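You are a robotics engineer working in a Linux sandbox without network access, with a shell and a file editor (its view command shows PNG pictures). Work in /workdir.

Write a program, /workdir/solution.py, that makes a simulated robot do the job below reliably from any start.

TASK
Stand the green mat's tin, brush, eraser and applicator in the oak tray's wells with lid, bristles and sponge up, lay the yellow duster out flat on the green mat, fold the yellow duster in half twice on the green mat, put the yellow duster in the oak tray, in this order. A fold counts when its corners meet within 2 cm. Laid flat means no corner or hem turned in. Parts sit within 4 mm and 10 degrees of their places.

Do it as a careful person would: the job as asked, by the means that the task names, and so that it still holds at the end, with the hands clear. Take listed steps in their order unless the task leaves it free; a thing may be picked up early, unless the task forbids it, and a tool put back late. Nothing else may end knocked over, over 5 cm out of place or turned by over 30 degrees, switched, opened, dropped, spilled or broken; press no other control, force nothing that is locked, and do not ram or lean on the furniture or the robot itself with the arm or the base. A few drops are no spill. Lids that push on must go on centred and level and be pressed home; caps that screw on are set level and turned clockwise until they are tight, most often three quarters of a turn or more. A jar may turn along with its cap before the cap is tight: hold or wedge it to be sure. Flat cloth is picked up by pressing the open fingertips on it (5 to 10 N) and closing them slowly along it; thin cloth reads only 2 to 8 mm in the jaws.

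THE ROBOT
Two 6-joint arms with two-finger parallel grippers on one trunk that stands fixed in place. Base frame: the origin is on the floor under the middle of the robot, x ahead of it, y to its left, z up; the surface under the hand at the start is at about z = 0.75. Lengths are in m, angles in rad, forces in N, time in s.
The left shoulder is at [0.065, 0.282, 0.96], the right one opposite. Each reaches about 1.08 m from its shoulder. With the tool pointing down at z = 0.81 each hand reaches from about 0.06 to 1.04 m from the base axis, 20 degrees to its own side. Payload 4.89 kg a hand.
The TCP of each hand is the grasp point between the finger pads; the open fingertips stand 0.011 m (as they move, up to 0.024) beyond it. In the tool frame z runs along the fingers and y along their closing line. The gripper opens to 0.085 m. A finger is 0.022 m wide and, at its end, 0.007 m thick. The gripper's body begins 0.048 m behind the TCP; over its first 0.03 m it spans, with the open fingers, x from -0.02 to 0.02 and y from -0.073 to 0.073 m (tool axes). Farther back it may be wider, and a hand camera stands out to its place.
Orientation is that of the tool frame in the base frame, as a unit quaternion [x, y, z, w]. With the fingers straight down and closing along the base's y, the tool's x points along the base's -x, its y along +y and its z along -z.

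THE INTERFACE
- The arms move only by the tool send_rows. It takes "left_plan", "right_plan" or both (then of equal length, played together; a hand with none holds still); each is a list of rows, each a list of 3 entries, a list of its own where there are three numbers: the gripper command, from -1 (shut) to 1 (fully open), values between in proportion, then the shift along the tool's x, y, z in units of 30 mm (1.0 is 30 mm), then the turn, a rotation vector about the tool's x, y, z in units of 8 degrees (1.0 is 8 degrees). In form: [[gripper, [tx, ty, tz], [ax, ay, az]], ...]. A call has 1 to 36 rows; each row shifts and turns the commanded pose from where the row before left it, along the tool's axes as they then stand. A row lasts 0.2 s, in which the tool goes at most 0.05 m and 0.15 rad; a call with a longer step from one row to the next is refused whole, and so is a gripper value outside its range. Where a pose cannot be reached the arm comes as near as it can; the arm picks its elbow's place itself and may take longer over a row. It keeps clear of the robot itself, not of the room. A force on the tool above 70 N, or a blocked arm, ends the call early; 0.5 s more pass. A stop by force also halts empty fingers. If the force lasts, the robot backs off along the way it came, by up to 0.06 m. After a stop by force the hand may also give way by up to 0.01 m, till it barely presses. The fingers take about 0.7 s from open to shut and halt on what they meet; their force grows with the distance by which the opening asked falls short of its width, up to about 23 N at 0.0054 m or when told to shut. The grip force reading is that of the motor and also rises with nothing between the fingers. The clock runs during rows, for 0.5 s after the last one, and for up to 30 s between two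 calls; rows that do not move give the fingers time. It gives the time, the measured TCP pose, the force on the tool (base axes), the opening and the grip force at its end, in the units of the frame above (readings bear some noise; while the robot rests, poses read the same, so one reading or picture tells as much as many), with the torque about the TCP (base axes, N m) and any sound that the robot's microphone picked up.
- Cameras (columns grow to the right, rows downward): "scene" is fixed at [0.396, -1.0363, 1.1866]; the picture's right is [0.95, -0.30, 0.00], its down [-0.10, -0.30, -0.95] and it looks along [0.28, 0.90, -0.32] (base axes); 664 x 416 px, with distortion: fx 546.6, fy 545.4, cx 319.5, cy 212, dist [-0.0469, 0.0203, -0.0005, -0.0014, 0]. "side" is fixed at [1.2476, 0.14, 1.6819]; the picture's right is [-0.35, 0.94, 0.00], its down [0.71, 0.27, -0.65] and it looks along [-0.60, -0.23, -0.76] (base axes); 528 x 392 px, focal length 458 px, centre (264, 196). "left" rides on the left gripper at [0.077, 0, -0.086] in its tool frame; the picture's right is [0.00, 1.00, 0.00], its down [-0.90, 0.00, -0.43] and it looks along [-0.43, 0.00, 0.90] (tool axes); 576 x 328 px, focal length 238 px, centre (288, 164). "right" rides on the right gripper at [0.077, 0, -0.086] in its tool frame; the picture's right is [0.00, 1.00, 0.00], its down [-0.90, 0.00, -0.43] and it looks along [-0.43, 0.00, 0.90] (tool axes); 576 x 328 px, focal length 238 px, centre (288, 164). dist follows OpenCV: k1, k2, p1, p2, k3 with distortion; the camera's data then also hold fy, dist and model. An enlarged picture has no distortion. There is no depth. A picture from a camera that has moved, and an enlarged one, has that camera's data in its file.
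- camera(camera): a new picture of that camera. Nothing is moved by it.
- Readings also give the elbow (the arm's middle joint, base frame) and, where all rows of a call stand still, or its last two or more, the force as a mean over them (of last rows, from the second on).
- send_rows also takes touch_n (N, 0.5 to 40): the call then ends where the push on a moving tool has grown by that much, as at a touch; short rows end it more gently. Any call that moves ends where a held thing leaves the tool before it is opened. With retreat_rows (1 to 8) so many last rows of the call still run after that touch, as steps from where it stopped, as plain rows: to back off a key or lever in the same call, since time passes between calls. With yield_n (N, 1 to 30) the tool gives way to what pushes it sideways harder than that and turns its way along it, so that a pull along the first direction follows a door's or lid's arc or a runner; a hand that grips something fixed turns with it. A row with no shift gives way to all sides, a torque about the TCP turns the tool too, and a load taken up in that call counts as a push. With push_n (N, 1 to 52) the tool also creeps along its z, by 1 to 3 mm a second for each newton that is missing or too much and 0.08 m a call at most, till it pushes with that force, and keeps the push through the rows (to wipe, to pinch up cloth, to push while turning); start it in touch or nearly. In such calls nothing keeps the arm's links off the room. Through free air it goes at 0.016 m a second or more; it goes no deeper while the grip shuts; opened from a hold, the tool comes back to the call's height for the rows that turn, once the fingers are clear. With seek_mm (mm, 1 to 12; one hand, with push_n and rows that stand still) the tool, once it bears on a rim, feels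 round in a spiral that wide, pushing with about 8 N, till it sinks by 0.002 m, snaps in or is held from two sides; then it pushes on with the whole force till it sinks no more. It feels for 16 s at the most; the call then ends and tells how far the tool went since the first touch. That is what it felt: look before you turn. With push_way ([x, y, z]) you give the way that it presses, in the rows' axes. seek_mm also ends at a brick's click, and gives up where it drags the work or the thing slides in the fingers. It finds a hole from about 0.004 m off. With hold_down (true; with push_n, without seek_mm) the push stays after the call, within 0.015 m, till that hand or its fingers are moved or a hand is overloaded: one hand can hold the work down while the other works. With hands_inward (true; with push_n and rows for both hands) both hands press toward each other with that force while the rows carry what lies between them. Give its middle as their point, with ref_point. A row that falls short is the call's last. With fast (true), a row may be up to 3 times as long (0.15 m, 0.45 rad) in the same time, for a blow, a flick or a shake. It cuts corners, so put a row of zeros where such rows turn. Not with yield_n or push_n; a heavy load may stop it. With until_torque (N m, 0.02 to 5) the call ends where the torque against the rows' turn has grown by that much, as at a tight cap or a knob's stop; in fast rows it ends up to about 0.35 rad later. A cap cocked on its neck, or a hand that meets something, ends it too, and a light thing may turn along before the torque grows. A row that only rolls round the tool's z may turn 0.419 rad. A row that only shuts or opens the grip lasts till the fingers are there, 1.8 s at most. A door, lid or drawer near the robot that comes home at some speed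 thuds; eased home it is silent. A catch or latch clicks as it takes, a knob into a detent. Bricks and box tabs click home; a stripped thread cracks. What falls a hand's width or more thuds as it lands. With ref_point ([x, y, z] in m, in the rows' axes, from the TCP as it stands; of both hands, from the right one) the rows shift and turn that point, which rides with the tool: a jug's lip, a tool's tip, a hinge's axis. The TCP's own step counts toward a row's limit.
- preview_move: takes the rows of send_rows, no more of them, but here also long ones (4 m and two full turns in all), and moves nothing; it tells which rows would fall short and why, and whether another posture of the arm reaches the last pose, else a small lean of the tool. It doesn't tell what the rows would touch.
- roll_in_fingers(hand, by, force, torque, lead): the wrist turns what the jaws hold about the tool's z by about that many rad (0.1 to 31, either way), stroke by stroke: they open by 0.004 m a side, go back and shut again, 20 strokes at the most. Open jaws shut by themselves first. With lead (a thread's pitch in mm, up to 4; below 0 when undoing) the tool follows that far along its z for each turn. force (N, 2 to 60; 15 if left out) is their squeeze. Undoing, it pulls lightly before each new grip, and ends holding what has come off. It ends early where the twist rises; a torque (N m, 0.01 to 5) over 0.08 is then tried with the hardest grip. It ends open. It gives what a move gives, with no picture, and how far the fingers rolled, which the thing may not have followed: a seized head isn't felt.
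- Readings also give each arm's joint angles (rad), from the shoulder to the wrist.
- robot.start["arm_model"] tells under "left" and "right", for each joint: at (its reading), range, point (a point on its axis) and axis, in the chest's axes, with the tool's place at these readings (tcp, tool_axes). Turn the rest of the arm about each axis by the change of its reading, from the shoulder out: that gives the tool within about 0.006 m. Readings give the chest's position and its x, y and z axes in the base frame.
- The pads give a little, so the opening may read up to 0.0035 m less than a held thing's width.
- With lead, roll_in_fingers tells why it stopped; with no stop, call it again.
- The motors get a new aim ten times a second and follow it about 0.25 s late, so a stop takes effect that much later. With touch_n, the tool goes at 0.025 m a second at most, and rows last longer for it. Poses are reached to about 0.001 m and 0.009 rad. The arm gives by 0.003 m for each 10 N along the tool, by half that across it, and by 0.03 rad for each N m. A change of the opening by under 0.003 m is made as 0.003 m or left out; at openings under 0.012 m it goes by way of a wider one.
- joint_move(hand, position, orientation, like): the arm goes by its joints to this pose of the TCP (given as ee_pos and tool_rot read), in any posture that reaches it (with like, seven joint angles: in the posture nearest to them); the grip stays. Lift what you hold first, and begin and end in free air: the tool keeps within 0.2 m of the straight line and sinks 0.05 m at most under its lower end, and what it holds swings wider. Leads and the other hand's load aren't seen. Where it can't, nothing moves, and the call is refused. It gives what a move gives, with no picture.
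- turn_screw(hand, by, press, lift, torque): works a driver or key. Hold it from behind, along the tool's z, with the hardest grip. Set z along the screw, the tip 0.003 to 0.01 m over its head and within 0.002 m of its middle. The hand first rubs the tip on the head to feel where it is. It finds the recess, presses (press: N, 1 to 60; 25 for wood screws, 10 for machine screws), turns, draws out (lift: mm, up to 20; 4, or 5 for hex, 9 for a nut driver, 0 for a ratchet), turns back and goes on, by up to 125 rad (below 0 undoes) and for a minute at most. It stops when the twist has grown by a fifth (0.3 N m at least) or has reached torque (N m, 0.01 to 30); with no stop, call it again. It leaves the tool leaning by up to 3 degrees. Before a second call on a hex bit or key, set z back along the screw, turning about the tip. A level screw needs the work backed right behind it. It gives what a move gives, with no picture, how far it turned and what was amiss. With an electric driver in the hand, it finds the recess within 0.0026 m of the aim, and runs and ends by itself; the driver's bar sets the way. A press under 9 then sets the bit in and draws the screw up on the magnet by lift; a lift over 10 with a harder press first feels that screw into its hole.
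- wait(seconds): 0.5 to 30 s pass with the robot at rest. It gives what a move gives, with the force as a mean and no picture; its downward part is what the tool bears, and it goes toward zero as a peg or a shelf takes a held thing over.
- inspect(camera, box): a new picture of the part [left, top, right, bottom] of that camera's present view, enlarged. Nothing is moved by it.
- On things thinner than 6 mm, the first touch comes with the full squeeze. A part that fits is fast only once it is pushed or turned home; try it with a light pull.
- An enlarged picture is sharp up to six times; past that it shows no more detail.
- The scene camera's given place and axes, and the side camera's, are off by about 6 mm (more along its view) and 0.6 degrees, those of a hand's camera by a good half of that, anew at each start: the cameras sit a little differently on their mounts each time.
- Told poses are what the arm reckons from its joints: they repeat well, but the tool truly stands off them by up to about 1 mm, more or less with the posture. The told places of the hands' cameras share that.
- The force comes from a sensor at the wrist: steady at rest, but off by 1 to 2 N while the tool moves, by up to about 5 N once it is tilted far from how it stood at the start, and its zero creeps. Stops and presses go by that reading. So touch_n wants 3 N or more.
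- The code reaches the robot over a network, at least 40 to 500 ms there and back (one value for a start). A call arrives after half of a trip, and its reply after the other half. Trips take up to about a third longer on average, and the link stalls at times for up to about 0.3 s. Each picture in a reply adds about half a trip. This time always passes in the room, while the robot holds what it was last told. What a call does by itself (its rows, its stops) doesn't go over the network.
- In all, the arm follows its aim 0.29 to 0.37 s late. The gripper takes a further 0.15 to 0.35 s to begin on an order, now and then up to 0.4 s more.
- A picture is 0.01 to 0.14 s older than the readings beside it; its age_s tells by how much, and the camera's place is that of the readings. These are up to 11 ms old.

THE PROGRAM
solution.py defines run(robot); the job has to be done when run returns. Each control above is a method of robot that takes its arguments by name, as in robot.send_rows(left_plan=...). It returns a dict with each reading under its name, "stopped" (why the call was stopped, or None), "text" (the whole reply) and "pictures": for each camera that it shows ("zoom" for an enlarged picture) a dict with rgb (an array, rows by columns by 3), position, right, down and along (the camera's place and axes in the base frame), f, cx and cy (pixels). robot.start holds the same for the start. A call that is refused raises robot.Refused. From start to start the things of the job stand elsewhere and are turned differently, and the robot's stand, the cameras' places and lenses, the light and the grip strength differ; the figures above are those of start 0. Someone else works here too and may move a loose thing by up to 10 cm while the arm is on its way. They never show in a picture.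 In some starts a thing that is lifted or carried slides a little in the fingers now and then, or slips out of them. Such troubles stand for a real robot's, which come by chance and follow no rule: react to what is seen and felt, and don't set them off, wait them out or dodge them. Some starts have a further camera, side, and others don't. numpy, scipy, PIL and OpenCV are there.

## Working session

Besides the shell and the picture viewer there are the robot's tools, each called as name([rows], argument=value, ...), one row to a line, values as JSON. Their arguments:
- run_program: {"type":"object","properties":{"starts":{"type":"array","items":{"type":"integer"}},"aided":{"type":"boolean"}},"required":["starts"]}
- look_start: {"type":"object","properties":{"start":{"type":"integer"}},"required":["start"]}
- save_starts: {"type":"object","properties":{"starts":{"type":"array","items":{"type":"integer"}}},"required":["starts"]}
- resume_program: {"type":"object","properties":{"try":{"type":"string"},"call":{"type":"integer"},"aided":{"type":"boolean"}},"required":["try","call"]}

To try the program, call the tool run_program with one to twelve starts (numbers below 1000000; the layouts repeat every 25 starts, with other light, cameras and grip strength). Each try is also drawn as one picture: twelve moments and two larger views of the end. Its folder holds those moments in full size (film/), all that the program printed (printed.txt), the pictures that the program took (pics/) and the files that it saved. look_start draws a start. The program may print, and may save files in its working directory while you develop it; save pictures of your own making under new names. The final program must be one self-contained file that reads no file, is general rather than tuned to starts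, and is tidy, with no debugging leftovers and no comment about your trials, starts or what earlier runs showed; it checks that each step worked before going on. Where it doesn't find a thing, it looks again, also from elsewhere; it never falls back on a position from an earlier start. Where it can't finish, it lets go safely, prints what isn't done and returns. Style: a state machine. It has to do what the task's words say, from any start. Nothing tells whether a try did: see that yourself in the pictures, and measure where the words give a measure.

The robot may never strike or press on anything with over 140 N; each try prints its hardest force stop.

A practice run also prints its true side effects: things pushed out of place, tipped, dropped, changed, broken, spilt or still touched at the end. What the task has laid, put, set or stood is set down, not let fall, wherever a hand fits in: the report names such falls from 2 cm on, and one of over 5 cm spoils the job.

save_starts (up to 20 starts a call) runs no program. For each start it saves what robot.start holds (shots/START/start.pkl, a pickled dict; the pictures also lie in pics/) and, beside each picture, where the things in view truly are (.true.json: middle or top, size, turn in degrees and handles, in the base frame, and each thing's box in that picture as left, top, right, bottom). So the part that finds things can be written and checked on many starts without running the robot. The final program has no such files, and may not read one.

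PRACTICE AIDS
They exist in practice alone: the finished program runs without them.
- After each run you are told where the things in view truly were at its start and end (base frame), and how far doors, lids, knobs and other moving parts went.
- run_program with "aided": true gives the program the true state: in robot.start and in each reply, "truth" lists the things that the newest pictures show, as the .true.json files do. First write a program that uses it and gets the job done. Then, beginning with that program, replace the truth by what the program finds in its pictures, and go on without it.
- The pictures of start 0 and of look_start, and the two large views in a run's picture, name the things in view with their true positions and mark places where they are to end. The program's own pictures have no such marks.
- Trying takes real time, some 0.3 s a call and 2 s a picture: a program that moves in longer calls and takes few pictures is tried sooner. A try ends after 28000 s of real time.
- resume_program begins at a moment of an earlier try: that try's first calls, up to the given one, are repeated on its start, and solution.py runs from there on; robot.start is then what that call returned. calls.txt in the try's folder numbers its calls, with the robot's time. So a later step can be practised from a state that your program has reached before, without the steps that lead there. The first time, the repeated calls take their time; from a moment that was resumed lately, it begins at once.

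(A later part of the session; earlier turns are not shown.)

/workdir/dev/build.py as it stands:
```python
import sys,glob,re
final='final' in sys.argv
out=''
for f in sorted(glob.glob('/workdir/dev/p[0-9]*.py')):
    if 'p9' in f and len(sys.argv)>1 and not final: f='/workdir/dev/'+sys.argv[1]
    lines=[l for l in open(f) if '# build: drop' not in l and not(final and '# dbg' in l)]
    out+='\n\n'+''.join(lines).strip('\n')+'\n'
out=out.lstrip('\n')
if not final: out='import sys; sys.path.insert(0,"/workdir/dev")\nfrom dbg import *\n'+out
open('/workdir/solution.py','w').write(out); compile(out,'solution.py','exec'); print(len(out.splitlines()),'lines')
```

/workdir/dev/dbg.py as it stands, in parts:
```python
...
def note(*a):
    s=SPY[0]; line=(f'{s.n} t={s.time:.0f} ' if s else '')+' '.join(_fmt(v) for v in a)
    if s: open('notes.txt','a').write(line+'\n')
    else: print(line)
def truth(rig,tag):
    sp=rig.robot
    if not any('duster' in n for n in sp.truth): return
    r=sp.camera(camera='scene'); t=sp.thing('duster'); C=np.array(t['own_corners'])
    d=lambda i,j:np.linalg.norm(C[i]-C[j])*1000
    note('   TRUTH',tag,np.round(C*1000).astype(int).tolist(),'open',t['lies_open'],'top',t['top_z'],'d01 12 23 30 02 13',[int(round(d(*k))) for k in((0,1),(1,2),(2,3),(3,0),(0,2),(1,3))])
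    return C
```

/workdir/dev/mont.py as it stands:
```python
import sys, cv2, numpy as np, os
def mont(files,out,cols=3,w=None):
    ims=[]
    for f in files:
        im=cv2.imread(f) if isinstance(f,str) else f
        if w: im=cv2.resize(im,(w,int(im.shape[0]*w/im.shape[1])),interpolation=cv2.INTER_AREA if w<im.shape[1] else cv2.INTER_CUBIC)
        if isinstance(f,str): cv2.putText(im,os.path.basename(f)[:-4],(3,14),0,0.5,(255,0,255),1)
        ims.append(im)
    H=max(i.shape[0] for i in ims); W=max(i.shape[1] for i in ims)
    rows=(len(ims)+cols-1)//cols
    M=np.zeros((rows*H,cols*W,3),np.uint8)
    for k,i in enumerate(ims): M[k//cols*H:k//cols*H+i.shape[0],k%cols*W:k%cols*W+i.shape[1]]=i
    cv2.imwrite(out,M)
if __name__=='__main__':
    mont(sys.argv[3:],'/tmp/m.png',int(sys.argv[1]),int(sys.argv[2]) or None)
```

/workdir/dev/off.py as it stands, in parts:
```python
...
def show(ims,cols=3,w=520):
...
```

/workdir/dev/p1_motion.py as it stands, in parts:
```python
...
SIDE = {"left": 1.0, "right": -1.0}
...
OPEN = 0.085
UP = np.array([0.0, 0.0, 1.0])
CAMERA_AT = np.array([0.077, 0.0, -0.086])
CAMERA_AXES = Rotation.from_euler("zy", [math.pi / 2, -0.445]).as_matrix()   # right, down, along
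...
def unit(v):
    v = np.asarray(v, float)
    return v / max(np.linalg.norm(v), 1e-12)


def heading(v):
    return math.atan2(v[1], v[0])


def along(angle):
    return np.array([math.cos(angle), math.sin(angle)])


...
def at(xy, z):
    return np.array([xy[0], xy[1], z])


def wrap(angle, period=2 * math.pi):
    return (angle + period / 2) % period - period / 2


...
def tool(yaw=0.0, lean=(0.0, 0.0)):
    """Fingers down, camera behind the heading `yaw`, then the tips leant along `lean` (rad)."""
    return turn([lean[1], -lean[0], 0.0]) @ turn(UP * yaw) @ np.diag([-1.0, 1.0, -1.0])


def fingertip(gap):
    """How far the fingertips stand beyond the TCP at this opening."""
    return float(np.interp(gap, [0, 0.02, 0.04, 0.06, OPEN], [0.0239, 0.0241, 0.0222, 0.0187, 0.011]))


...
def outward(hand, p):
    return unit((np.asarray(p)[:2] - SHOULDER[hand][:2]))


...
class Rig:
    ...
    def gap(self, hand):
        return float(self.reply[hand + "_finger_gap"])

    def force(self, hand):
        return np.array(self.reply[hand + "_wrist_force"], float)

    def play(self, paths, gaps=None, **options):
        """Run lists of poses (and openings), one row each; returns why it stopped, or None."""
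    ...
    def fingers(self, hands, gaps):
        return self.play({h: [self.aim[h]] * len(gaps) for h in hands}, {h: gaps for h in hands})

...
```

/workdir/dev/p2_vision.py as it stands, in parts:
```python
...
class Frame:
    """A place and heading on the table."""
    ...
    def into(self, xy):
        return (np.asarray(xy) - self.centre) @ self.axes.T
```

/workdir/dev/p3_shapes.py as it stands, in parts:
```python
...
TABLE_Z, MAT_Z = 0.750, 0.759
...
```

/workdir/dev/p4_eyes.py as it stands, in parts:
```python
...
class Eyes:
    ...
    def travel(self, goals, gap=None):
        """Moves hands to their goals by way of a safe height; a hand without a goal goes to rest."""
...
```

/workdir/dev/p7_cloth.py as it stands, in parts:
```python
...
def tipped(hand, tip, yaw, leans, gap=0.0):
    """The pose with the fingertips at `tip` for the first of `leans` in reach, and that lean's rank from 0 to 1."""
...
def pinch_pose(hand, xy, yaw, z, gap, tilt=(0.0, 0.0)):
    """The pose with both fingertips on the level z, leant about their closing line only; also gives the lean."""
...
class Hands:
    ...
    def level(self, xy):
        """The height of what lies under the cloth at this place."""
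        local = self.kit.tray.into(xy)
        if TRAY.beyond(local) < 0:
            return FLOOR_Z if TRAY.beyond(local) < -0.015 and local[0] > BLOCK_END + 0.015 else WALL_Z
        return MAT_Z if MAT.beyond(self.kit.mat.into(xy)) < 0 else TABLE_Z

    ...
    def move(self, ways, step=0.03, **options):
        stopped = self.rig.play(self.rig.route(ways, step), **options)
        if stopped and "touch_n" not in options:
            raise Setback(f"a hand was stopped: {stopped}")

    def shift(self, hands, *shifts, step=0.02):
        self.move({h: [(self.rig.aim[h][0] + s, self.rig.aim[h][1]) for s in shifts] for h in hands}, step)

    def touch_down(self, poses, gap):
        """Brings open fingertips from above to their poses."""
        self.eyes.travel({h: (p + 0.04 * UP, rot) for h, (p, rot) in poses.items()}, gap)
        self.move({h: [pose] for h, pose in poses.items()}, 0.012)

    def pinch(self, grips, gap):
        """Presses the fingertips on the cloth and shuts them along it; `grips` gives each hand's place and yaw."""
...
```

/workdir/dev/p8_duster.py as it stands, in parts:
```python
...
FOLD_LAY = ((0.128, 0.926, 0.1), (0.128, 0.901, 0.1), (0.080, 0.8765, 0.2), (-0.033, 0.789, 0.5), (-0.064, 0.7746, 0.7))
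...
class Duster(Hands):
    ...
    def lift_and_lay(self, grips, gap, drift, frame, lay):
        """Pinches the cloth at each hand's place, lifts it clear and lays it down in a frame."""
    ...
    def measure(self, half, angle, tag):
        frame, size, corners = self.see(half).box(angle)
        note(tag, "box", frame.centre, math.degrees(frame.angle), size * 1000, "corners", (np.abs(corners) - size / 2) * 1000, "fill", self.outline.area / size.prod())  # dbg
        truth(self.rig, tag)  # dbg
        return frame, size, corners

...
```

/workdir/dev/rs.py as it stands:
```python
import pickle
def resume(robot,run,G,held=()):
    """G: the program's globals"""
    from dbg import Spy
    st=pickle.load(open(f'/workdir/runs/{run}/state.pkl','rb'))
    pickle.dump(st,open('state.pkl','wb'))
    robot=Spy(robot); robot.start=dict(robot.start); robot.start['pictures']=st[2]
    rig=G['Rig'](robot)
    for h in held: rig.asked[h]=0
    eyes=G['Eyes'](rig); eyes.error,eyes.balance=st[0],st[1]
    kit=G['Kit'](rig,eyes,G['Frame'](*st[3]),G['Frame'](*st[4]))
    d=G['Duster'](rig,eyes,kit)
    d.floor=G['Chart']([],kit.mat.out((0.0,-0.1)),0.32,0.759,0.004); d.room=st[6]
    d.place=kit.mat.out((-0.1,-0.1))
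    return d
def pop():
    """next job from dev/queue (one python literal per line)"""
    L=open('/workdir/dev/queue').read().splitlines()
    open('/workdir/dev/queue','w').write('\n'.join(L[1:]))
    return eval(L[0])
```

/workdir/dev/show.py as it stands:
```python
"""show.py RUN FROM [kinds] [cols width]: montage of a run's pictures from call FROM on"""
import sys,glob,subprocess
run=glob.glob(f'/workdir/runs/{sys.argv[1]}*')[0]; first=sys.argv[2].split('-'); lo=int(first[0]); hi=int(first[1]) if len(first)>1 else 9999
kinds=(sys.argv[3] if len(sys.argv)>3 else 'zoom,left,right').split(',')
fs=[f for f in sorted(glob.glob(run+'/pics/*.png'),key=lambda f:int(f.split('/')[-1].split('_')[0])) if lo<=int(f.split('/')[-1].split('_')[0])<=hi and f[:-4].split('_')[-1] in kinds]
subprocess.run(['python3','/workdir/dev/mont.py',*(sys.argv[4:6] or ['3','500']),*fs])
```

View /tmp/m.png

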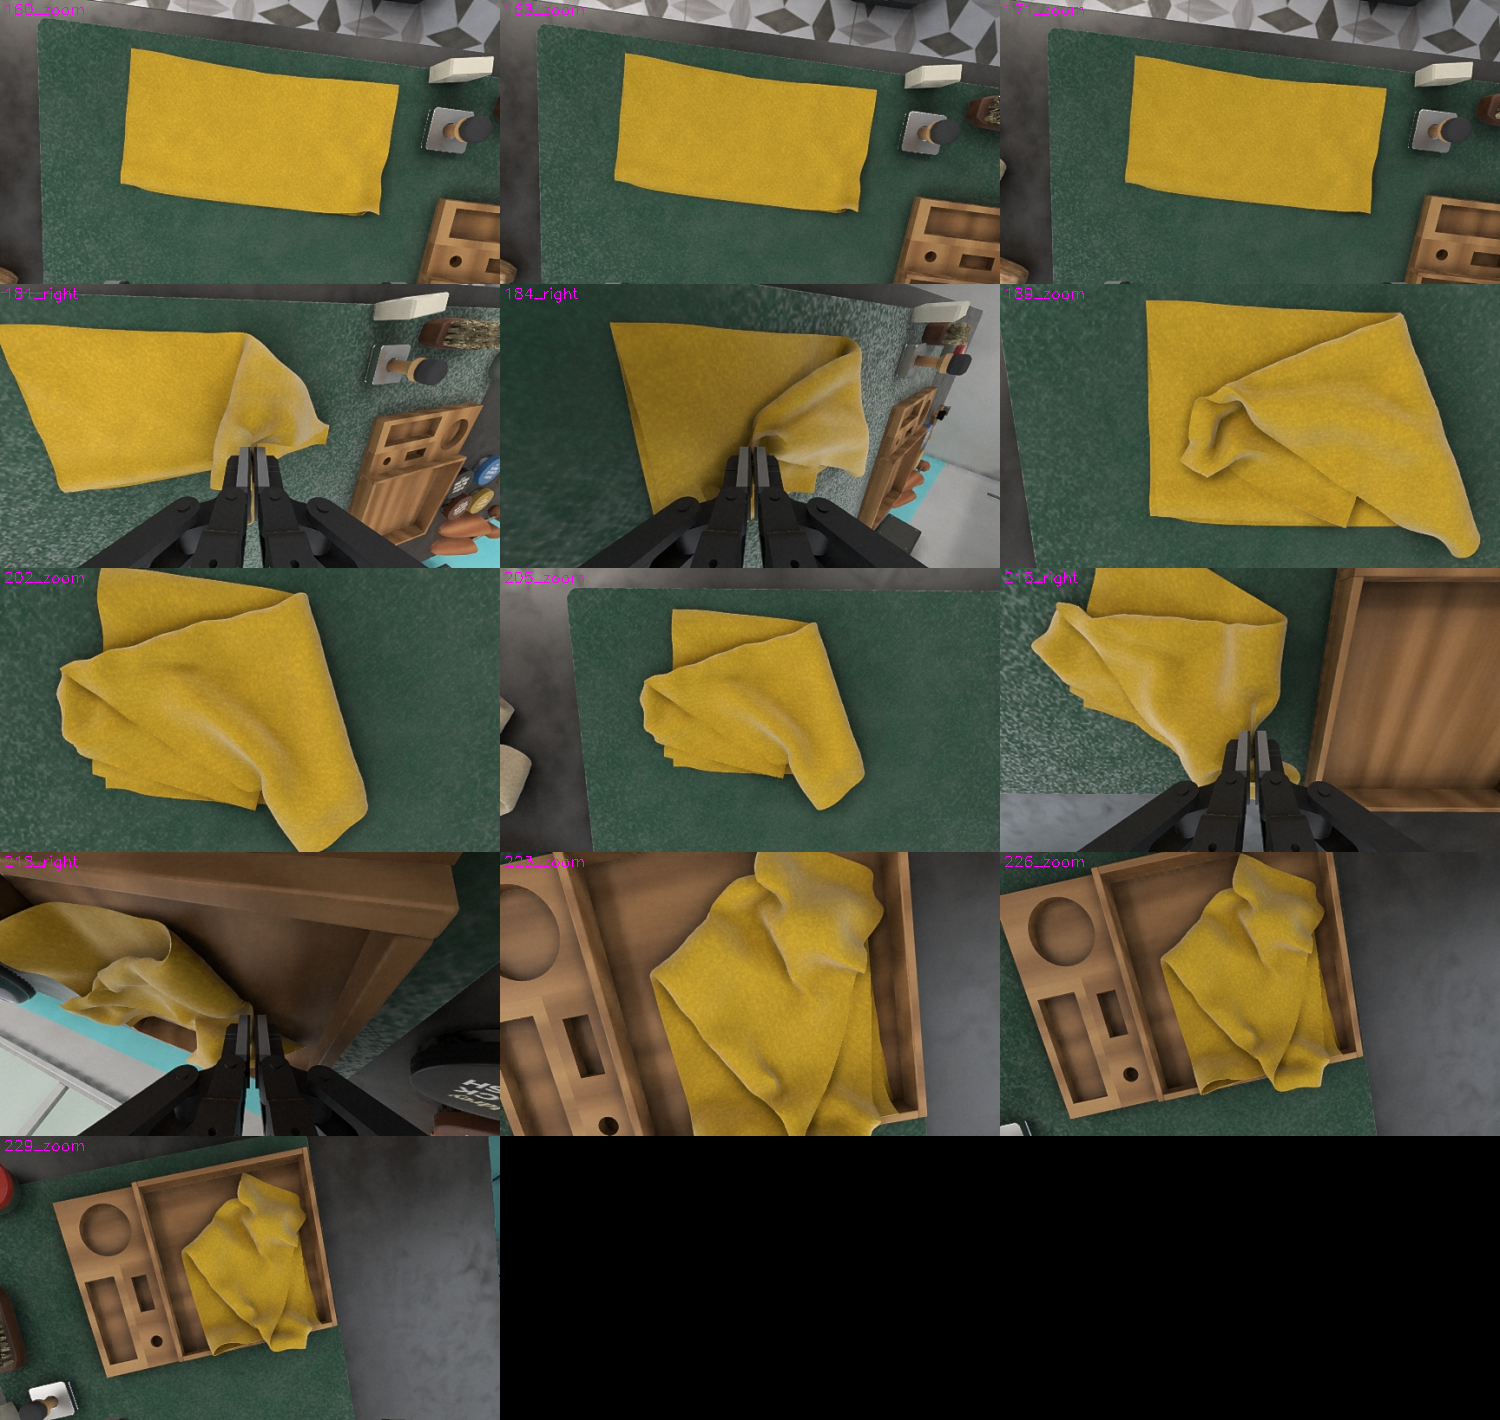

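```bash
cd /workdir
sed -n 1,200p dev/p2_vision.py; grep -n "def spot_mat" -A28 dev/p3_shapes.py
```

```text
from p1_motion import *  # build: drop


# ---------------------------------------------------------------- pictures

class Picture:
    """A hand camera's picture. `error` is the shift and turn by which the camera sits off its mount."""

    def __init__(self, data, error, balance=1.0, gap=OPEN):
        self.rgb = np.asarray(data["rgb"], np.float32)[..., :3] * np.float32(balance)
        self.f, self.middle = data["f"], np.array([data["cx"], data["cy"]])
        self.told = np.array(data["position"]), np.column_stack([data[k] for k in ("right", "down", "along")])
        self.correct(error)
        self.free = np.zeros(self.rgb.shape[:2], np.uint8)
        self.free[1:-1, 1:-1] = 1
        tip, inner = fingertip(gap) + 0.005, gap / 2 - 0.005
        pad = [(x, y, z) for x in (-0.016, 0.016) for y in (inner, inner + 0.023) for z in (tip, tip - 0.045)]
        link = [(x, y, z) for x in (-0.02, 0.02) for y, z in ((inner + 0.036, tip - 0.033), (0.085, -0.045))]
        for side in (-1, 1):
            for part in (pad, link + pad[1::2]):
                local = (np.array(part) * [1, side, 1] - CAMERA_AT) @ CAMERA_AXES
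                corners = np.int32(self.middle + self.f * local[:, :2] / local[:, 2:])
                cv2.fillConvexPoly(self.free, cv2.convexHull(corners), 0)

    def correct(self, error):
        position, axes = self.told
        self.position, self.axes = position + axes @ error[:3], axes @ turn(error[3:])

    def pixels(self, points):
        local = (np.asarray(points) - self.position) @ self.axes
        return self.middle + self.f * local[..., :2] / np.maximum(local[..., 2:], 1e-3)

    def rays(self, pixels):
        flat = (np.asarray(pixels) - self.middle) / self.f
        return np.concatenate([flat, np.ones_like(flat[..., :1])], -1) @ self.axes.T

    def ground(self, pixels, z):
        rays = self.rays(pixels)
        return self.position + rays * ((z - self.position[2]) / rays[..., 2])[..., None]

    def sample(self, points):
        """Colours at a grid of points, and which of these are in view, past the fingers."""
        columns, rows = np.moveaxis(np.clip(self.pixels(points) - 0.5, -9, 9999).astype(np.float32), -1, 0)
        return (cv2.remap(self.rgb, columns, rows, cv2.INTER_LINEAR, borderMode=cv2.BORDER_REPLICATE),
                cv2.remap(self.free, columns, rows, cv2.INTER_NEAREST) > 0)


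def white_balance(rgb):
    """Channel gains that make a room's commonest tint, that of its table, walls and floor, grey."""
    level = np.log(cv2.blur(rgb, (5, 5))[:200:3, ::3].reshape(-1, 3) + 4.0)
    tints, tint = level - level[:, 1:2], np.zeros(3)
    for window in (0.25, 0.15, 0.1, 0.1):
        tint = np.median(tints[np.abs(tints - tint).max(1) < window], 0)
    return np.exp(-tint)


def tints(rgb):
    """The log ratios of red and of blue to green, which the light changes little, and the green itself."""
    red, green, blue = np.moveaxis(np.log(cv2.GaussianBlur(rgb, (0, 0), 0.8) + 4.0), -1, 0)
    return red - green, blue - green, np.exp(green)


def is_yellow(warm, cool):
    return (cool < -0.58) & (warm > -0.05) & (warm < 0.5) & (cool + warm < -0.4)


class Chart:
    """Pictures laid out from above on the level z, sorted by colour; rows run along x, columns along y."""

    def __init__(self, pictures, centre, half, z, cell):
        self.origin, self.cell, self.z = np.asarray(centre)[:2] - half, cell, z
        shape = np.round(2 * np.ones(2) * half / cell).astype(int) + 1
        self.xy = self.place(np.moveaxis(np.indices(shape), 0, -1))
        self.rgb, self.seen = np.zeros((*shape, 3), np.float32), np.zeros(shape, bool)
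        for picture in pictures:
            rgb, seen = picture.sample(np.dstack([self.xy, np.full(shape, z)]))
            self.rgb[~self.seen] = rgb[~self.seen]
            self.seen |= seen
        seen, (warm, cool, light) = self.seen, tints(self.rgb)
        self.warm, self.cool, self.light = warm, cool, light
        self.green = seen & (warm < -0.11) & (cool < 0.0)
        self.red = seen & (warm > 0.55) & (cool > -0.35)
        self.yellow = seen & is_yellow(warm, cool)
        self.wood = seen & (warm > 0.11) & (warm < 0.55) & (cool < -0.18) & ~self.yellow
        self.grey = seen & (warm > -0.11) & (warm < 0.16) & (np.abs(cool + 0.03) < 0.2)
        usual = np.median(light[self.green]) if self.green.sum() > 200 else 80.0
        dim = cv2.GaussianBlur(light, (0, 0), 0.002 / cell) < 1.15 * usual
        darkest = cv2.erode(np.where(self.grey, cv2.blur(light, (3, 3)), 255), self.disc(0.012))
        self.pale = self.grey & (light > min(1.6 * usual, 200))
        self.black = self.grey & (light < 1.3 * darkest) & (light < 1.4 * usual)
        self.bare = self.green | (self.grey & dim)

    @property
    def bristly(self):
        level = np.uint8(40 * np.log(self.rgb[..., 1] + 8))
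        window = 2 * round(0.0045 / self.cell) + 1
        rough = cv2.GaussianBlur(25 * np.float32(cv2.absdiff(level, cv2.medianBlur(level, window))), (0, 0), window / 6)
        return self.seen & (cv2.medianBlur(np.uint8(np.clip(rough, 0, 255)), window) > 45) & ~self.green & ~self.red

    def place(self, index):
        return self.origin + self.cell * np.asarray(index, float)

    def value(self, layer, xy):
        index = np.moveaxis((np.asarray(xy) - self.origin) / self.cell, -1, 0)
        flat = ndimage.map_coordinates(layer.astype(np.float32), index.reshape(2, -1), order=1)
        return flat.reshape(index.shape[1:])

    def disc(self, radius):
        size = 2 * max(1, round(radius / self.cell)) + 1
        return cv2.getStructuringElement(cv2.MORPH_ELLIPSE, (size, size))

    def blobs(self, mask, close=0.0, trim=0.0):
        """The mask's filled patches, with gaps closed and thin parts trimmed, the largest first."""
        mask = mask.astype(np.uint8)
        if close:
            mask = cv2.morphologyEx(mask, cv2.MORPH_CLOSE, self.disc(close))
        mask = ndimage.binary_fill_holes(mask).astype(np.uint8)
        if trim:
            mask = cv2.morphologyEx(mask, cv2.MORPH_OPEN, self.disc(trim))
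        labels, count = ndimage.label(mask)
        order = np.argsort(-np.bincount(labels.ravel())[1:])[:12]
        return [Blob(self, labels == k + 1) for k in order] if count else []


class Blob:
    """A patch of a chart, with its outline and the smallest rectangle round it."""

    def __init__(self, chart, mask):
        self.chart, self.mask = chart, mask
        self.area = float(mask.sum()) * chart.cell ** 2
        self.centre = chart.xy[mask].mean(0)
        contour = max(cv2.findContours(mask.astype(np.uint8), cv2.RETR_EXTERNAL, cv2.CHAIN_APPROX_NONE)[0], key=len)
        self.outline = chart.place(contour[:, 0, ::-1])
        box = chart.place(cv2.boxPoints(cv2.minAreaRect(contour))[:, ::-1])
        short, long = sorted([box[1] - box[0], box[2] - box[1]], key=np.linalg.norm)
        self.frame = Frame(box.mean(0), heading(long))
        self.length, self.width = (float(np.linalg.norm(side)) + chart.cell for side in (long, short))
        self.whole = bool(ndimage.binary_erosion(chart.seen, iterations=2)[mask].all())


class Frame:
    """A place and heading on the table."""

    def __init__(self, centre, angle):
        self.centre, self.angle = np.array(centre, float), float(angle)
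        self.axes = np.array([along(angle), across(along(angle))])

    def out(self, local):
        return self.centre + np.asarray(local) @ self.axes

    def into(self, xy):
        return (np.asarray(xy) - self.centre) @ self.axes.T
181:def spot_mat(pictures):
182-    """The mat's frame in wide pictures, with x along its short side and away from the robot, or None."""
183-    chart = Chart(pictures, (0.8, -0.15), np.array([0.44, 0.72]), MAT.z, 0.002)
184-    for blob in chart.blobs(chart.green, trim=0.004)[:1]:
185-        if apart((blob.width, blob.length), MAT.size) < 0.04:
186-            return Frame(blob.frame.centre, wrap(blob.frame.angle + math.pi / 2, math.pi))
187-    return None
```

```bash
cd /workdir; cat > dev/e2.py <<'E'
from rs import resume,pop
def smooth(d,strokes,clear):
    poses={}
    for h,(start,end) in strokes.items():
        yaw=heading(end-start)+math.pi/2
        if abs(wrap(yaw-heading(outward(h,start))))>math.pi/2: yaw+=math.pi
        z=d.level(start)+clear
        poses[h]=[pinch_pose(h,p,yaw,z+dz,0.0)[0] for p,dz in ((start,0),(end,0),(end,0.03))]
    d.touch_down({h:p[0] for h,p in poses.items()},0.0)
    d.move({h:p[1:] for h,p in poses.items()},0.012)
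def scoop(d,frame,size,e,al,mode):
    """frame: strip; e: mat edge's y in the frame"""
    rig=d.rig; h='right'; way=frame.axes[1]; g=0.025; end=-size[1]/2
    Z=lambda: rig.robot.inspect(camera=h,box=[208,140,368,260])
    rot=tool(frame.angle,way*al); u=at(way*math.cos(al),math.sin(al))
    def pose(y,z,gap=g): return at(frame.out((0,y)),z)+u*gap/2-rot[:,2]*fingertip(gap),rot
    z0=TABLE_Z+0.007*math.sin(al)
    note('overhang',e-end)
    d.touch_down({h:pose(end-0.012,z0+0.003)},g)
    rig.play({h:[rig.aim[h]]*3},push_n=2.5); p,R=rig.pose(h); z1=(p+R[:,2]*fingertip(g)-u*g/2)[2]; note('z0',z0,z1,rig.force(h)); z0=z1+0.0005
    if mode==0:
        d.move({h:[pose(end-0.008,z0),pose(e-0.002,z0),pose(e-0.002,z0)]},0.004); Z()
        d.move({h:[pose(e-0.002,MAT_Z+0.009),pose(e+0.004,MAT_Z+0.011)]},0.004); Z()
    else:
        d.move({h:[pose(end-0.008,z0),pose(end+0.008,z0),pose(end+0.008,z0)]},0.004); Z()
        d.move({h:[pose(end+0.010,MAT_Z+0.009),pose(end+0.02,MAT_Z+0.011)]},0.004); Z()
    p=rig.aim[h][0]; gaps=[0.016,0.008,0,0,0]
    rig.play({h:[(p-u*(g-k)/2,rot) for k in gaps]},{h:gaps}); Z(); note('gap',rig.gap(h)); truth(rig,'clamped')
    return frame.into((rig.aim[h][0]+rot[:,2]*fingertip(0))[:2])[1]
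def arc(d,frame,size,start,al):
    rig=d.rig; h='right'; way=frame.axes[1]
    end=size[1]/2-0.015
    radius,path=(end-start)/2,[]
    for a in np.linspace(0, math.pi, 15)[1:]:
        tip = at(frame.out((0, start + radius * (1 - math.cos(a)))), MAT_Z + 0.012 + 0.85 * radius * math.sin(a))
        path.append(tipped(h, tip, frame.angle, [way * al*(1 - 2 * a / math.pi)])[0])
    d.move({h:path[:7]}); truth(rig,'apex'); rig.robot.camera(camera=h)
    d.move({h:path[7:]}); truth(rig,'down'); rig.robot.camera(camera=h)
    d.place = frame.out((0.0, size[1] / 4))
    rig.fingers([h],[0.012]); d.shift([h],at(0.025*way,0.006),at(0.035*way,0.07))
def run(robot):
    name,v=pop()
    d=resume(robot,name,globals()); rig=d.rig; h='right'; mat=d.kit.mat; note('mat',mat.centre,mat.angle)
    d.place=mat.out((-0.04,-0.1))
    frame,size,corners=d.measure(0.19,0.2,'flat')
    smooth(d,{h:(frame.out(c+(0.055,-SIDE[h]*0.013)),frame.out(c+(-0.025,-SIDE[h]*0.013))) for h,c in (('right',corners[0]),('left',corners[3]))},0.004)
    frame,size,corners=d.measure(0.19,0.2,'flat')
    grips = {"right": frame.out(corners[:2].mean(0) + (0, 0.012)), "left": frame.out(corners[2:].mean(0) - (0, 0.012))}
    strip=Frame((mat.centre[0]-0.118,-0.59-0.015+size[1]/2),0)
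    d.lift_and_lay(grips, 0.04, np.zeros(2), strip, FOLD_LAY)
    frame,size,corners=d.measure(0.17,0,'strip')
    start=scoop(d,frame,size,frame.into((frame.centre[0],-0.59))[1],*v)
    arc(d,frame,size,start,v[0])
    frame,size,corners=d.measure(0.1,0,'stack')
E
python3 dev/build.py e2.py
cat > dev/queue <<'E'
('038_start20',(0.9,0))
E
```

```text
1375 lines
```

resume_program(try="038_start20", call=114, aided=true)

```text
start 20: the program ran to its end; ended at 330 s after 52 calls; force stops 0; side effects: none; picture: runs/044_start20/film.png
truly, at the start (base frame, m): red dubbin tin middle [0.654, 0.109, 0.773], turned -142.0 degrees; goat-hair buffing brush middle [0.611, -0.043, 0.779], turned -93.0 degrees; sponge-tipped applicator middle [0.642, -0.142, 0.794], turned -90.0 degrees; suede eraser middle [0.589, -0.167, 0.781], turned -71.0 degrees; yellow duster middle [0.697, 0.272, 0.767], its own corners [[0.594, 0.292, 0.767], [0.609, 0.218, 0.76], [0.791, 0.275, 0.751], [0.755, 0.376, 0.759]], 28% lying open; green mat top [0.8, -0.36, 0.759], turned 180.0 degrees; oak tray top [0.908, -0.025, 0.765], turned 180.0 degrees; green mat middle [0.8, -0.24, 0.754], turned -90.0 degrees; steel applicator holder middle [0.642, -0.142, 0.766], turned -90.0 degrees; canvas white lid middle [0.9, 0.26, 0.764], turned -105.0 degrees; canvas white tin middle [0.9, 0.26, 0.758], turned -105.0 degrees; oak valet tray middle [0.862, -0.025, 0.774], turned -90.0 degrees; black polish dauber middle [0.912, 0.38, 0.764], turned 10.0 degrees; black polish lid middle [0.91, 0.16, 0.764], turned -80.0 degrees; black polish tin middle [0.91, 0.16, 0.758], turned -80.0 degrees; white-bristled dauber middle [0.913, 0.44, 0.764], turned 5.0 degrees
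truly, at the end (base frame, m): red dubbin tin middle [0.654, 0.109, 0.773], turned -142.0 degrees; goat-hair buffing brush middle [0.611, -0.043, 0.779], turned -93.0 degrees; sponge-tipped applicator middle [0.642, -0.142, 0.794], turned -90.0 degrees; suede eraser middle [0.584, -0.152, 0.781], turned -81.0 degrees; yellow duster middle [0.679, -0.374, 0.763], its own corners [[0.74, -0.303, 0.774], [0.719, -0.299, 0.773], [0.739, -0.299, 0.777], [0.741, -0.315, 0.769]], 26% lying open; green mat top [0.8, -0.36, 0.759], turned 180.0 degrees; oak tray top [0.908, -0.025, 0.765], turned 180.0 degrees; green mat middle [0.8, -0.24, 0.754], turned -90.0 degrees; steel applicator holder middle [0.642, -0.142, 0.766], turned -90.0 degrees; black-bristled shoe brush middle [0.881, -0.681, 0.768], turned -108.0 degrees; beige rag middle [0.742, -0.718, 0.767], its own corners [[0.753, -0.725, 0.753], [0.825, -0.766, 0.753], [0.674, -0.824, 0.756], [0.668, -0.671, 0.754]], 40% lying open; oak valet tray middle [0.862, -0.025, 0.774], turned -90.0 degrees
```

```bash
cd /workdir; cat runs/044_start20/notes.txt | cut -c1-200; tail -5 runs/044_start20/printed.txt; python3 dev/show.py 044 140 zoom,right 4 450
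```

```text
0 t=241 mat [0.7965 -0.2362] -0.006135
6 t=248 flat box [0.767 -0.3218] 6.74 [292.3 289.3] corners [[-3.695 3.769] [-5.123 -2.629] [-6.334 3.989] [-7.445 -7.017]] fill 0.9984
7 t=248    TRUTH flat [[888 -162 778] [926 -449 760] [644 -486 774] [608 -210 763]] open 0.95 top 0.778 d01 12 23 30 02 13 [290 285 279 284 406 398]
14 t=265 flat box [0.7628 -0.3212] 6.443 [289.5 288.2] corners [[4.486 2.915] [-8.77 2.928] [-0.01263 4.598] [-5.402 -8.933]] fill 1.002
15 t=265    TRUTH flat [[888 -163 779] [918 -453 760] [633 -483 769] [605 -212 760]] open 0.95 top 0.779 d01 12 23 30 02 13 [292 287 273 288 409 395]
19 t=280 pinched [[left 0.002 7.5 0.12] [right 0.002 8.8 0]]
22 t=286    TRUTH hang [[839 -313 800] [802 -596 795] [797 -606 790] [804 -319 796]] open 0.12 top 0.936 d01 12 23 30 02 13 [285 12 287 36 296 277]
28 t=301 strip box [0.6768 -0.4532] -0.04476 [148.1 297.4] corners [[0.8941 -4.435] [-7.128 -0.4005] [-13.79 3.745] [1.985 -6.279]] fill 0.9966
29 t=301    TRUTH strip [[738 -308 783] [746 -597 760] [747 -605 755] [741 -316 769]] open 0.51 top 0.783 d01 12 23 30 02 13 [290 9 289 16 298 281]
29 t=301 overhang 0.01197
33 t=308 z0 0.7555 0.7555 [-0.3 -1.4 1.6]
39 t=315 gap 0.002
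40 t=315    TRUTH clamped [[738 -308 783] [744 -597 760] [743 -606 758] [741 -316 769]] open 0.5 top 0.783 d01 12 23 30 02 13 [290 9 290 16 299 281]
42 t=318    TRUTH apex [[737 -308 783] [724 -411 885] [735 -485 894] [741 -316 769]] open 0.3 top 0.894 d01 12 23 30 02 13 [146 75 210 17 209 151]
45 t=322    TRUTH down [[740 -303 775] [717 -300 774] [737 -300 780] [741 -316 769]] open 0.25 top 0.783 d01 12 23 30 02 13 [23 21 20 14 7 29]
51 t=330 stack box [0.6759 -0.3761] 2.888 [150.9 151.6] corners [[-0.8404 -3.737] [1.418 -3.951] [-4.996 2.286] [-6.614 0.1026]] fill 0.9978
52 t=330    TRUTH stack [[740 -303 774] [719 -299 773] [739 -299 777] [741 -315 769]] open 0.26 top 0.78 d01 12 23 30 02 13 [21 20 18 13 5 27]
```

View /tmp/m.png

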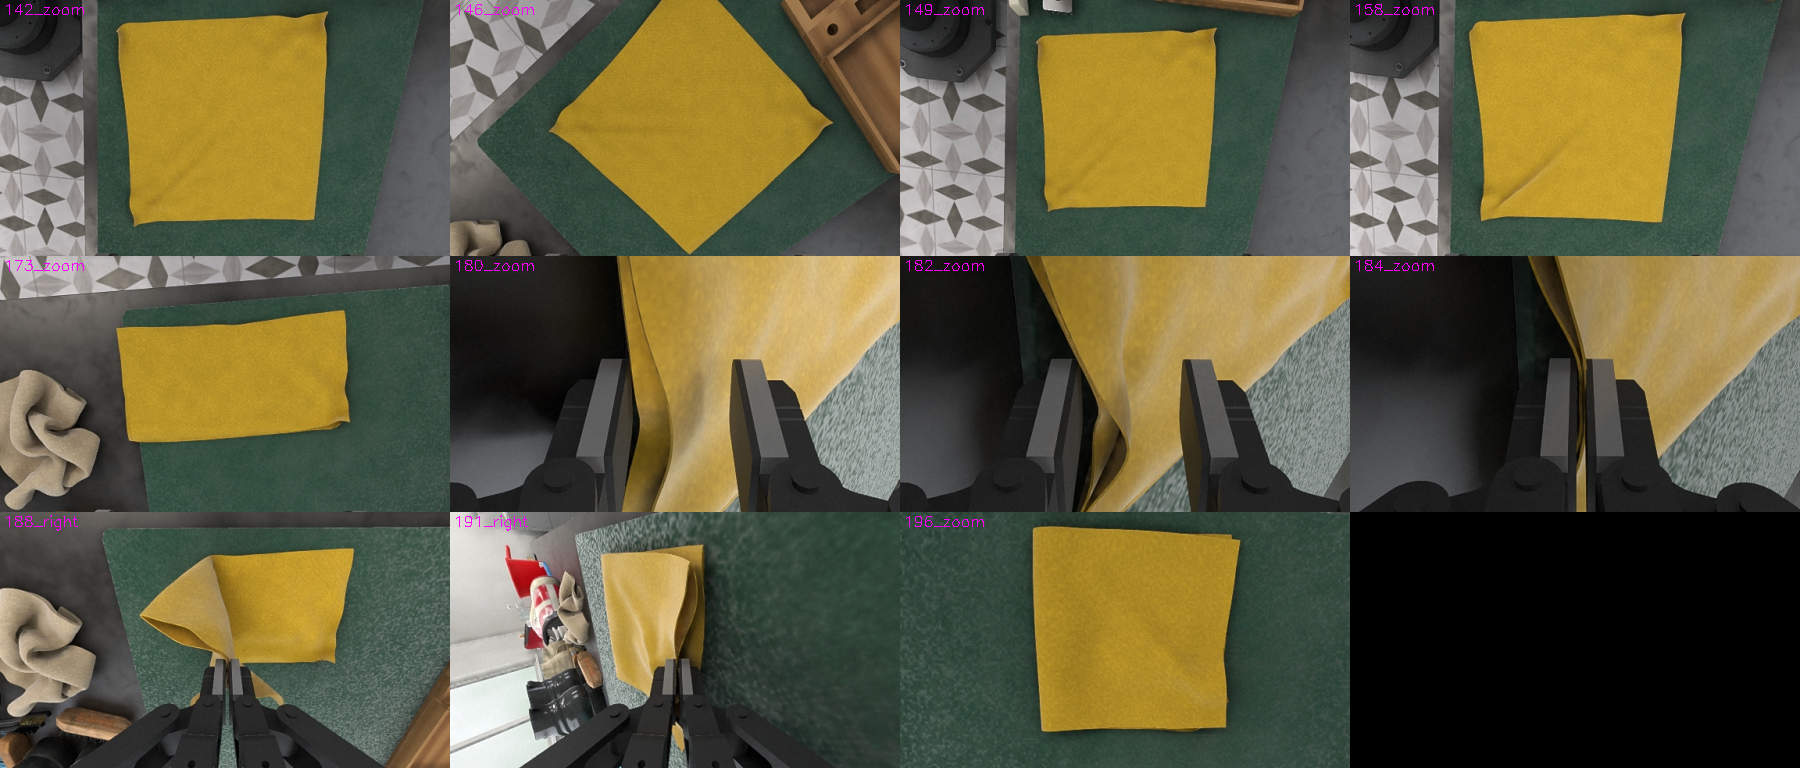

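```bash
cd /workdir
cat > dev/e3.py <<'E'
exec(open('/workdir/dev/e2.py').read().split('def run')[0].replace('frame.out((0,y))','frame.out((SIDEX[0],y))').replace('frame.out((0, start +','frame.out((SIDEX[0], start +'))
SIDEX=[0.0]
def closeup(d,c,b):
    rig=d.rig;h='right'
    for az in (heading(outward(h,c)),):
        rot=tool(az,0.9*along(az)); p=at(c,MAT_Z+0.01)-rot@(CAMERA_AT+CAMERA_AXES@unit([0,-0.3,1])*0.2)
        d.eyes.travel({h:(p,rot)},OPEN); d.eyes.look(h,at(c,MAT_Z+0.008),0.035)
def pat(d,h,c,b,slant,depth):
    yaw=heading(b)
    if abs(wrap(yaw-heading(outward(h,c))))>math.pi/2: yaw+=math.pi
    end=c+b*depth
    top=pinch_pose(h,end+b*0.025*slant,yaw,MAT_Z+0.027,0.0)[0]; low=pinch_pose(h,end,yaw,MAT_Z+0.002,0.0)[0]
    d.eyes.travel({h:top},0.0); d.move({h:[low]},0.006); d.rig.play({h:[d.rig.aim[h]]*4},push_n=4); d.shift([h],0.04*UP)
def run(robot):
    name,look,slant,depth,side=pop(); SIDEX[0]=side
    d=resume(robot,name,globals()); rig=d.rig; h='right'; mat=d.kit.mat
    d.place=mat.out((-0.04,-0.1))
    frame,size,corners=d.measure(0.19,0.2,'flat')
    for k in (0,2,3):
        s=np.sign(corners[k]); c=frame.out(s*size/2); b=unit(frame.centre-c)
        if look: closeup(d,c,b)
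        pat(d,h,c,b,slant,depth)
        if look: closeup(d,c,b)
    frame,size,corners=d.measure(0.19,0.2,'flat')
    grips = {"right": frame.out((0, 0.012-size[1]/2)), "left": frame.out((0, size[1]/2-0.012))}
    strip=Frame((mat.centre[0]-0.118,-0.59-0.015+size[1]/2),0)
    d.lift_and_lay(grips, 0.04, np.zeros(2), strip, FOLD_LAY)
    frame,size,corners=d.measure(0.17,0,'strip')
    start=scoop(d,frame,size,frame.into((frame.centre[0],-0.59))[1],0.9,0)
    arc(d,frame,size,start,0.9)
    frame,size,corners=d.measure(0.1,0,'stack')
E
python3 dev/build.py e3.py
cat > dev/queue <<'E'
('038_start20',1,0.7,0.018,0.03)
E
```

```text
1352 lines
```

resume_program(try="038_start20", call=114, aided=true)

```text
start 20: the program ran to its end; ended at 379 s after 84 calls; force stops 0; side effects: none; picture: runs/045_start20/film.png
truly, at the start (base frame, m): red dubbin tin middle [0.654, 0.109, 0.773], turned -142.0 degrees; goat-hair buffing brush middle [0.611, -0.043, 0.779], turned -93.0 degrees; sponge-tipped applicator middle [0.642, -0.142, 0.794], turned -90.0 degrees; suede eraser middle [0.589, -0.167, 0.781], turned -71.0 degrees; yellow duster middle [0.697, 0.272, 0.767], its own corners [[0.594, 0.292, 0.767], [0.609, 0.218, 0.76], [0.791, 0.275, 0.751], [0.755, 0.376, 0.759]], 28% lying open; green mat top [0.8, -0.36, 0.759], turned 180.0 degrees; oak tray top [0.908, -0.025, 0.765], turned 180.0 degrees; green mat middle [0.8, -0.24, 0.754], turned -90.0 degrees; steel applicator holder middle [0.642, -0.142, 0.766], turned -90.0 degrees; canvas white lid middle [0.9, 0.26, 0.764], turned -105.0 degrees; canvas white tin middle [0.9, 0.26, 0.758], turned -105.0 degrees; oak valet tray middle [0.862, -0.025, 0.774], turned -90.0 degrees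; black polish dauber middle [0.912, 0.38, 0.764], turned 10.0 degrees; black polish lid middle [0.91, 0.16, 0.764], turned -80.0 degrees; black polish tin middle [0.91, 0.16, 0.758], turned -80.0 degrees; white-bristled dauber middle [0.913, 0.44, 0.764], turned 5.0 degrees
truly, at the end (base frame, m): red dubbin tin middle [0.654, 0.109, 0.773], turned -142.0 degrees; goat-hair buffing brush middle [0.611, -0.043, 0.779], turned -93.0 degrees; sponge-tipped applicator middle [0.642, -0.142, 0.794], turned -90.0 degrees; suede eraser middle [0.584, -0.152, 0.781], turned -81.0 degrees; yellow duster middle [0.694, -0.403, 0.764], its own corners [[0.744, -0.304, 0.77], [0.734, -0.303, 0.778], [0.805, -0.504, 0.767], [0.747, -0.314, 0.766]], 36% lying open; green mat top [0.8, -0.36, 0.759], turned 180.0 degrees; oak tray top [0.908, -0.025, 0.765], turned 180.0 degrees; green mat middle [0.8, -0.24, 0.754], turned -90.0 degrees; steel applicator holder middle [0.642, -0.142, 0.766], turned -90.0 degrees; black-bristled shoe brush middle [0.881, -0.681, 0.768], turned -108.0 degrees; beige rag middle [0.742, -0.719, 0.766], its own corners [[0.755, -0.725, 0.753], [0.825, -0.766, 0.753], [0.674, -0.822, 0.757], [0.668, -0.678, 0.754]], 39% lying open
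```

```bash
cd /workdir; cat runs/045_start20/notes.txt | cut -c1-200; tail -5 runs/045_start20/printed.txt; python3 dev/show.py 045 147 zoom,right 4 450
```

```text
6 t=248 flat box [0.7667 -0.3216] 6.819 [292.5 289.4] corners [[-3.626 3.406] [-6.67 -1.182] [-6.386 3.862] [-7.074 -6.972]] fill 0.9981
7 t=248    TRUTH flat [[888 -162 778] [926 -449 760] [644 -486 774] [608 -210 763]] open 0.95 top 0.778 d01 12 23 30 02 13 [290 285 279 284 406 398]
43 t=310 flat box [0.7668 -0.3216] 6.941 [293.1 289.6] corners [[3.381 4.381] [-7.052 -0.7343] [-1.373 5.287] [-2.071 -8.915]] fill 1.003
44 t=310    TRUTH flat [[893 -157 770] [926 -449 760] [637 -487 767] [606 -206 762]] open 0.96 top 0.771 d01 12 23 30 02 13 [294 292 283 291 418 402]
48 t=326 pinched [[left 0.002 6.7 0.12] [right 0.004 6 0]]
51 t=332    TRUTH hang [[842 -308 800] [803 -597 794] [799 -606 791] [798 -319 792]] open 0.12 top 0.936 d01 12 23 30 02 13 [292 10 287 46 301 278]
57 t=347 strip box [0.6776 -0.455] 0.5005 [147.7 296.5] corners [[3.213 -4.053] [-9.65 0.6997] [-5.67 3.398] [1.149 -6.088]] fill 0.9992
58 t=347    TRUTH strip [[745 -306 772] [746 -601 759] [747 -607 754] [747 -314 766]] open 0.51 top 0.772 d01 12 23 30 02 13 [295 8 293 10 302 287]
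58 t=347 overhang 0.01327
62 t=354 z0 0.7555 0.756 [-1.5 -1.2 2.5]
68 t=361 gap 0.0015
69 t=361    TRUTH clamped [[745 -306 772] [744 -601 773] [741 -603 760] [747 -314 766]] open 0.5 top 0.78 d01 12 23 30 02 13 [295 13 289 10 297 287]
71 t=364    TRUTH apex [[745 -306 772] [733 -468 899] [745 -607 756] [747 -314 766]] open 0.41 top 0.899 d01 12 23 30 02 13 [206 200 293 10 301 204]
74 t=368    TRUTH down [[745 -306 771] [731 -320 792] [804 -505 767] [747 -314 766]] open 0.36 top 0.792 d01 12 23 30 02 13 [29 200 199 10 208 31]
83 t=379 stack box [0.6883 -0.4102] 2.645 [149.8 195.8] corners [[6.561 -61.76] [36.64 3.745] [-14.52 6.804] [7.747 2.895]] fill 1.049
84 t=379    TRUTH stack [[744 -304 770] [734 -303 778] [805 -504 767] [747 -314 766]] open 0.36 top 0.791 d01 12 23 30 02 13 [13 213 199 11 209 21]
```

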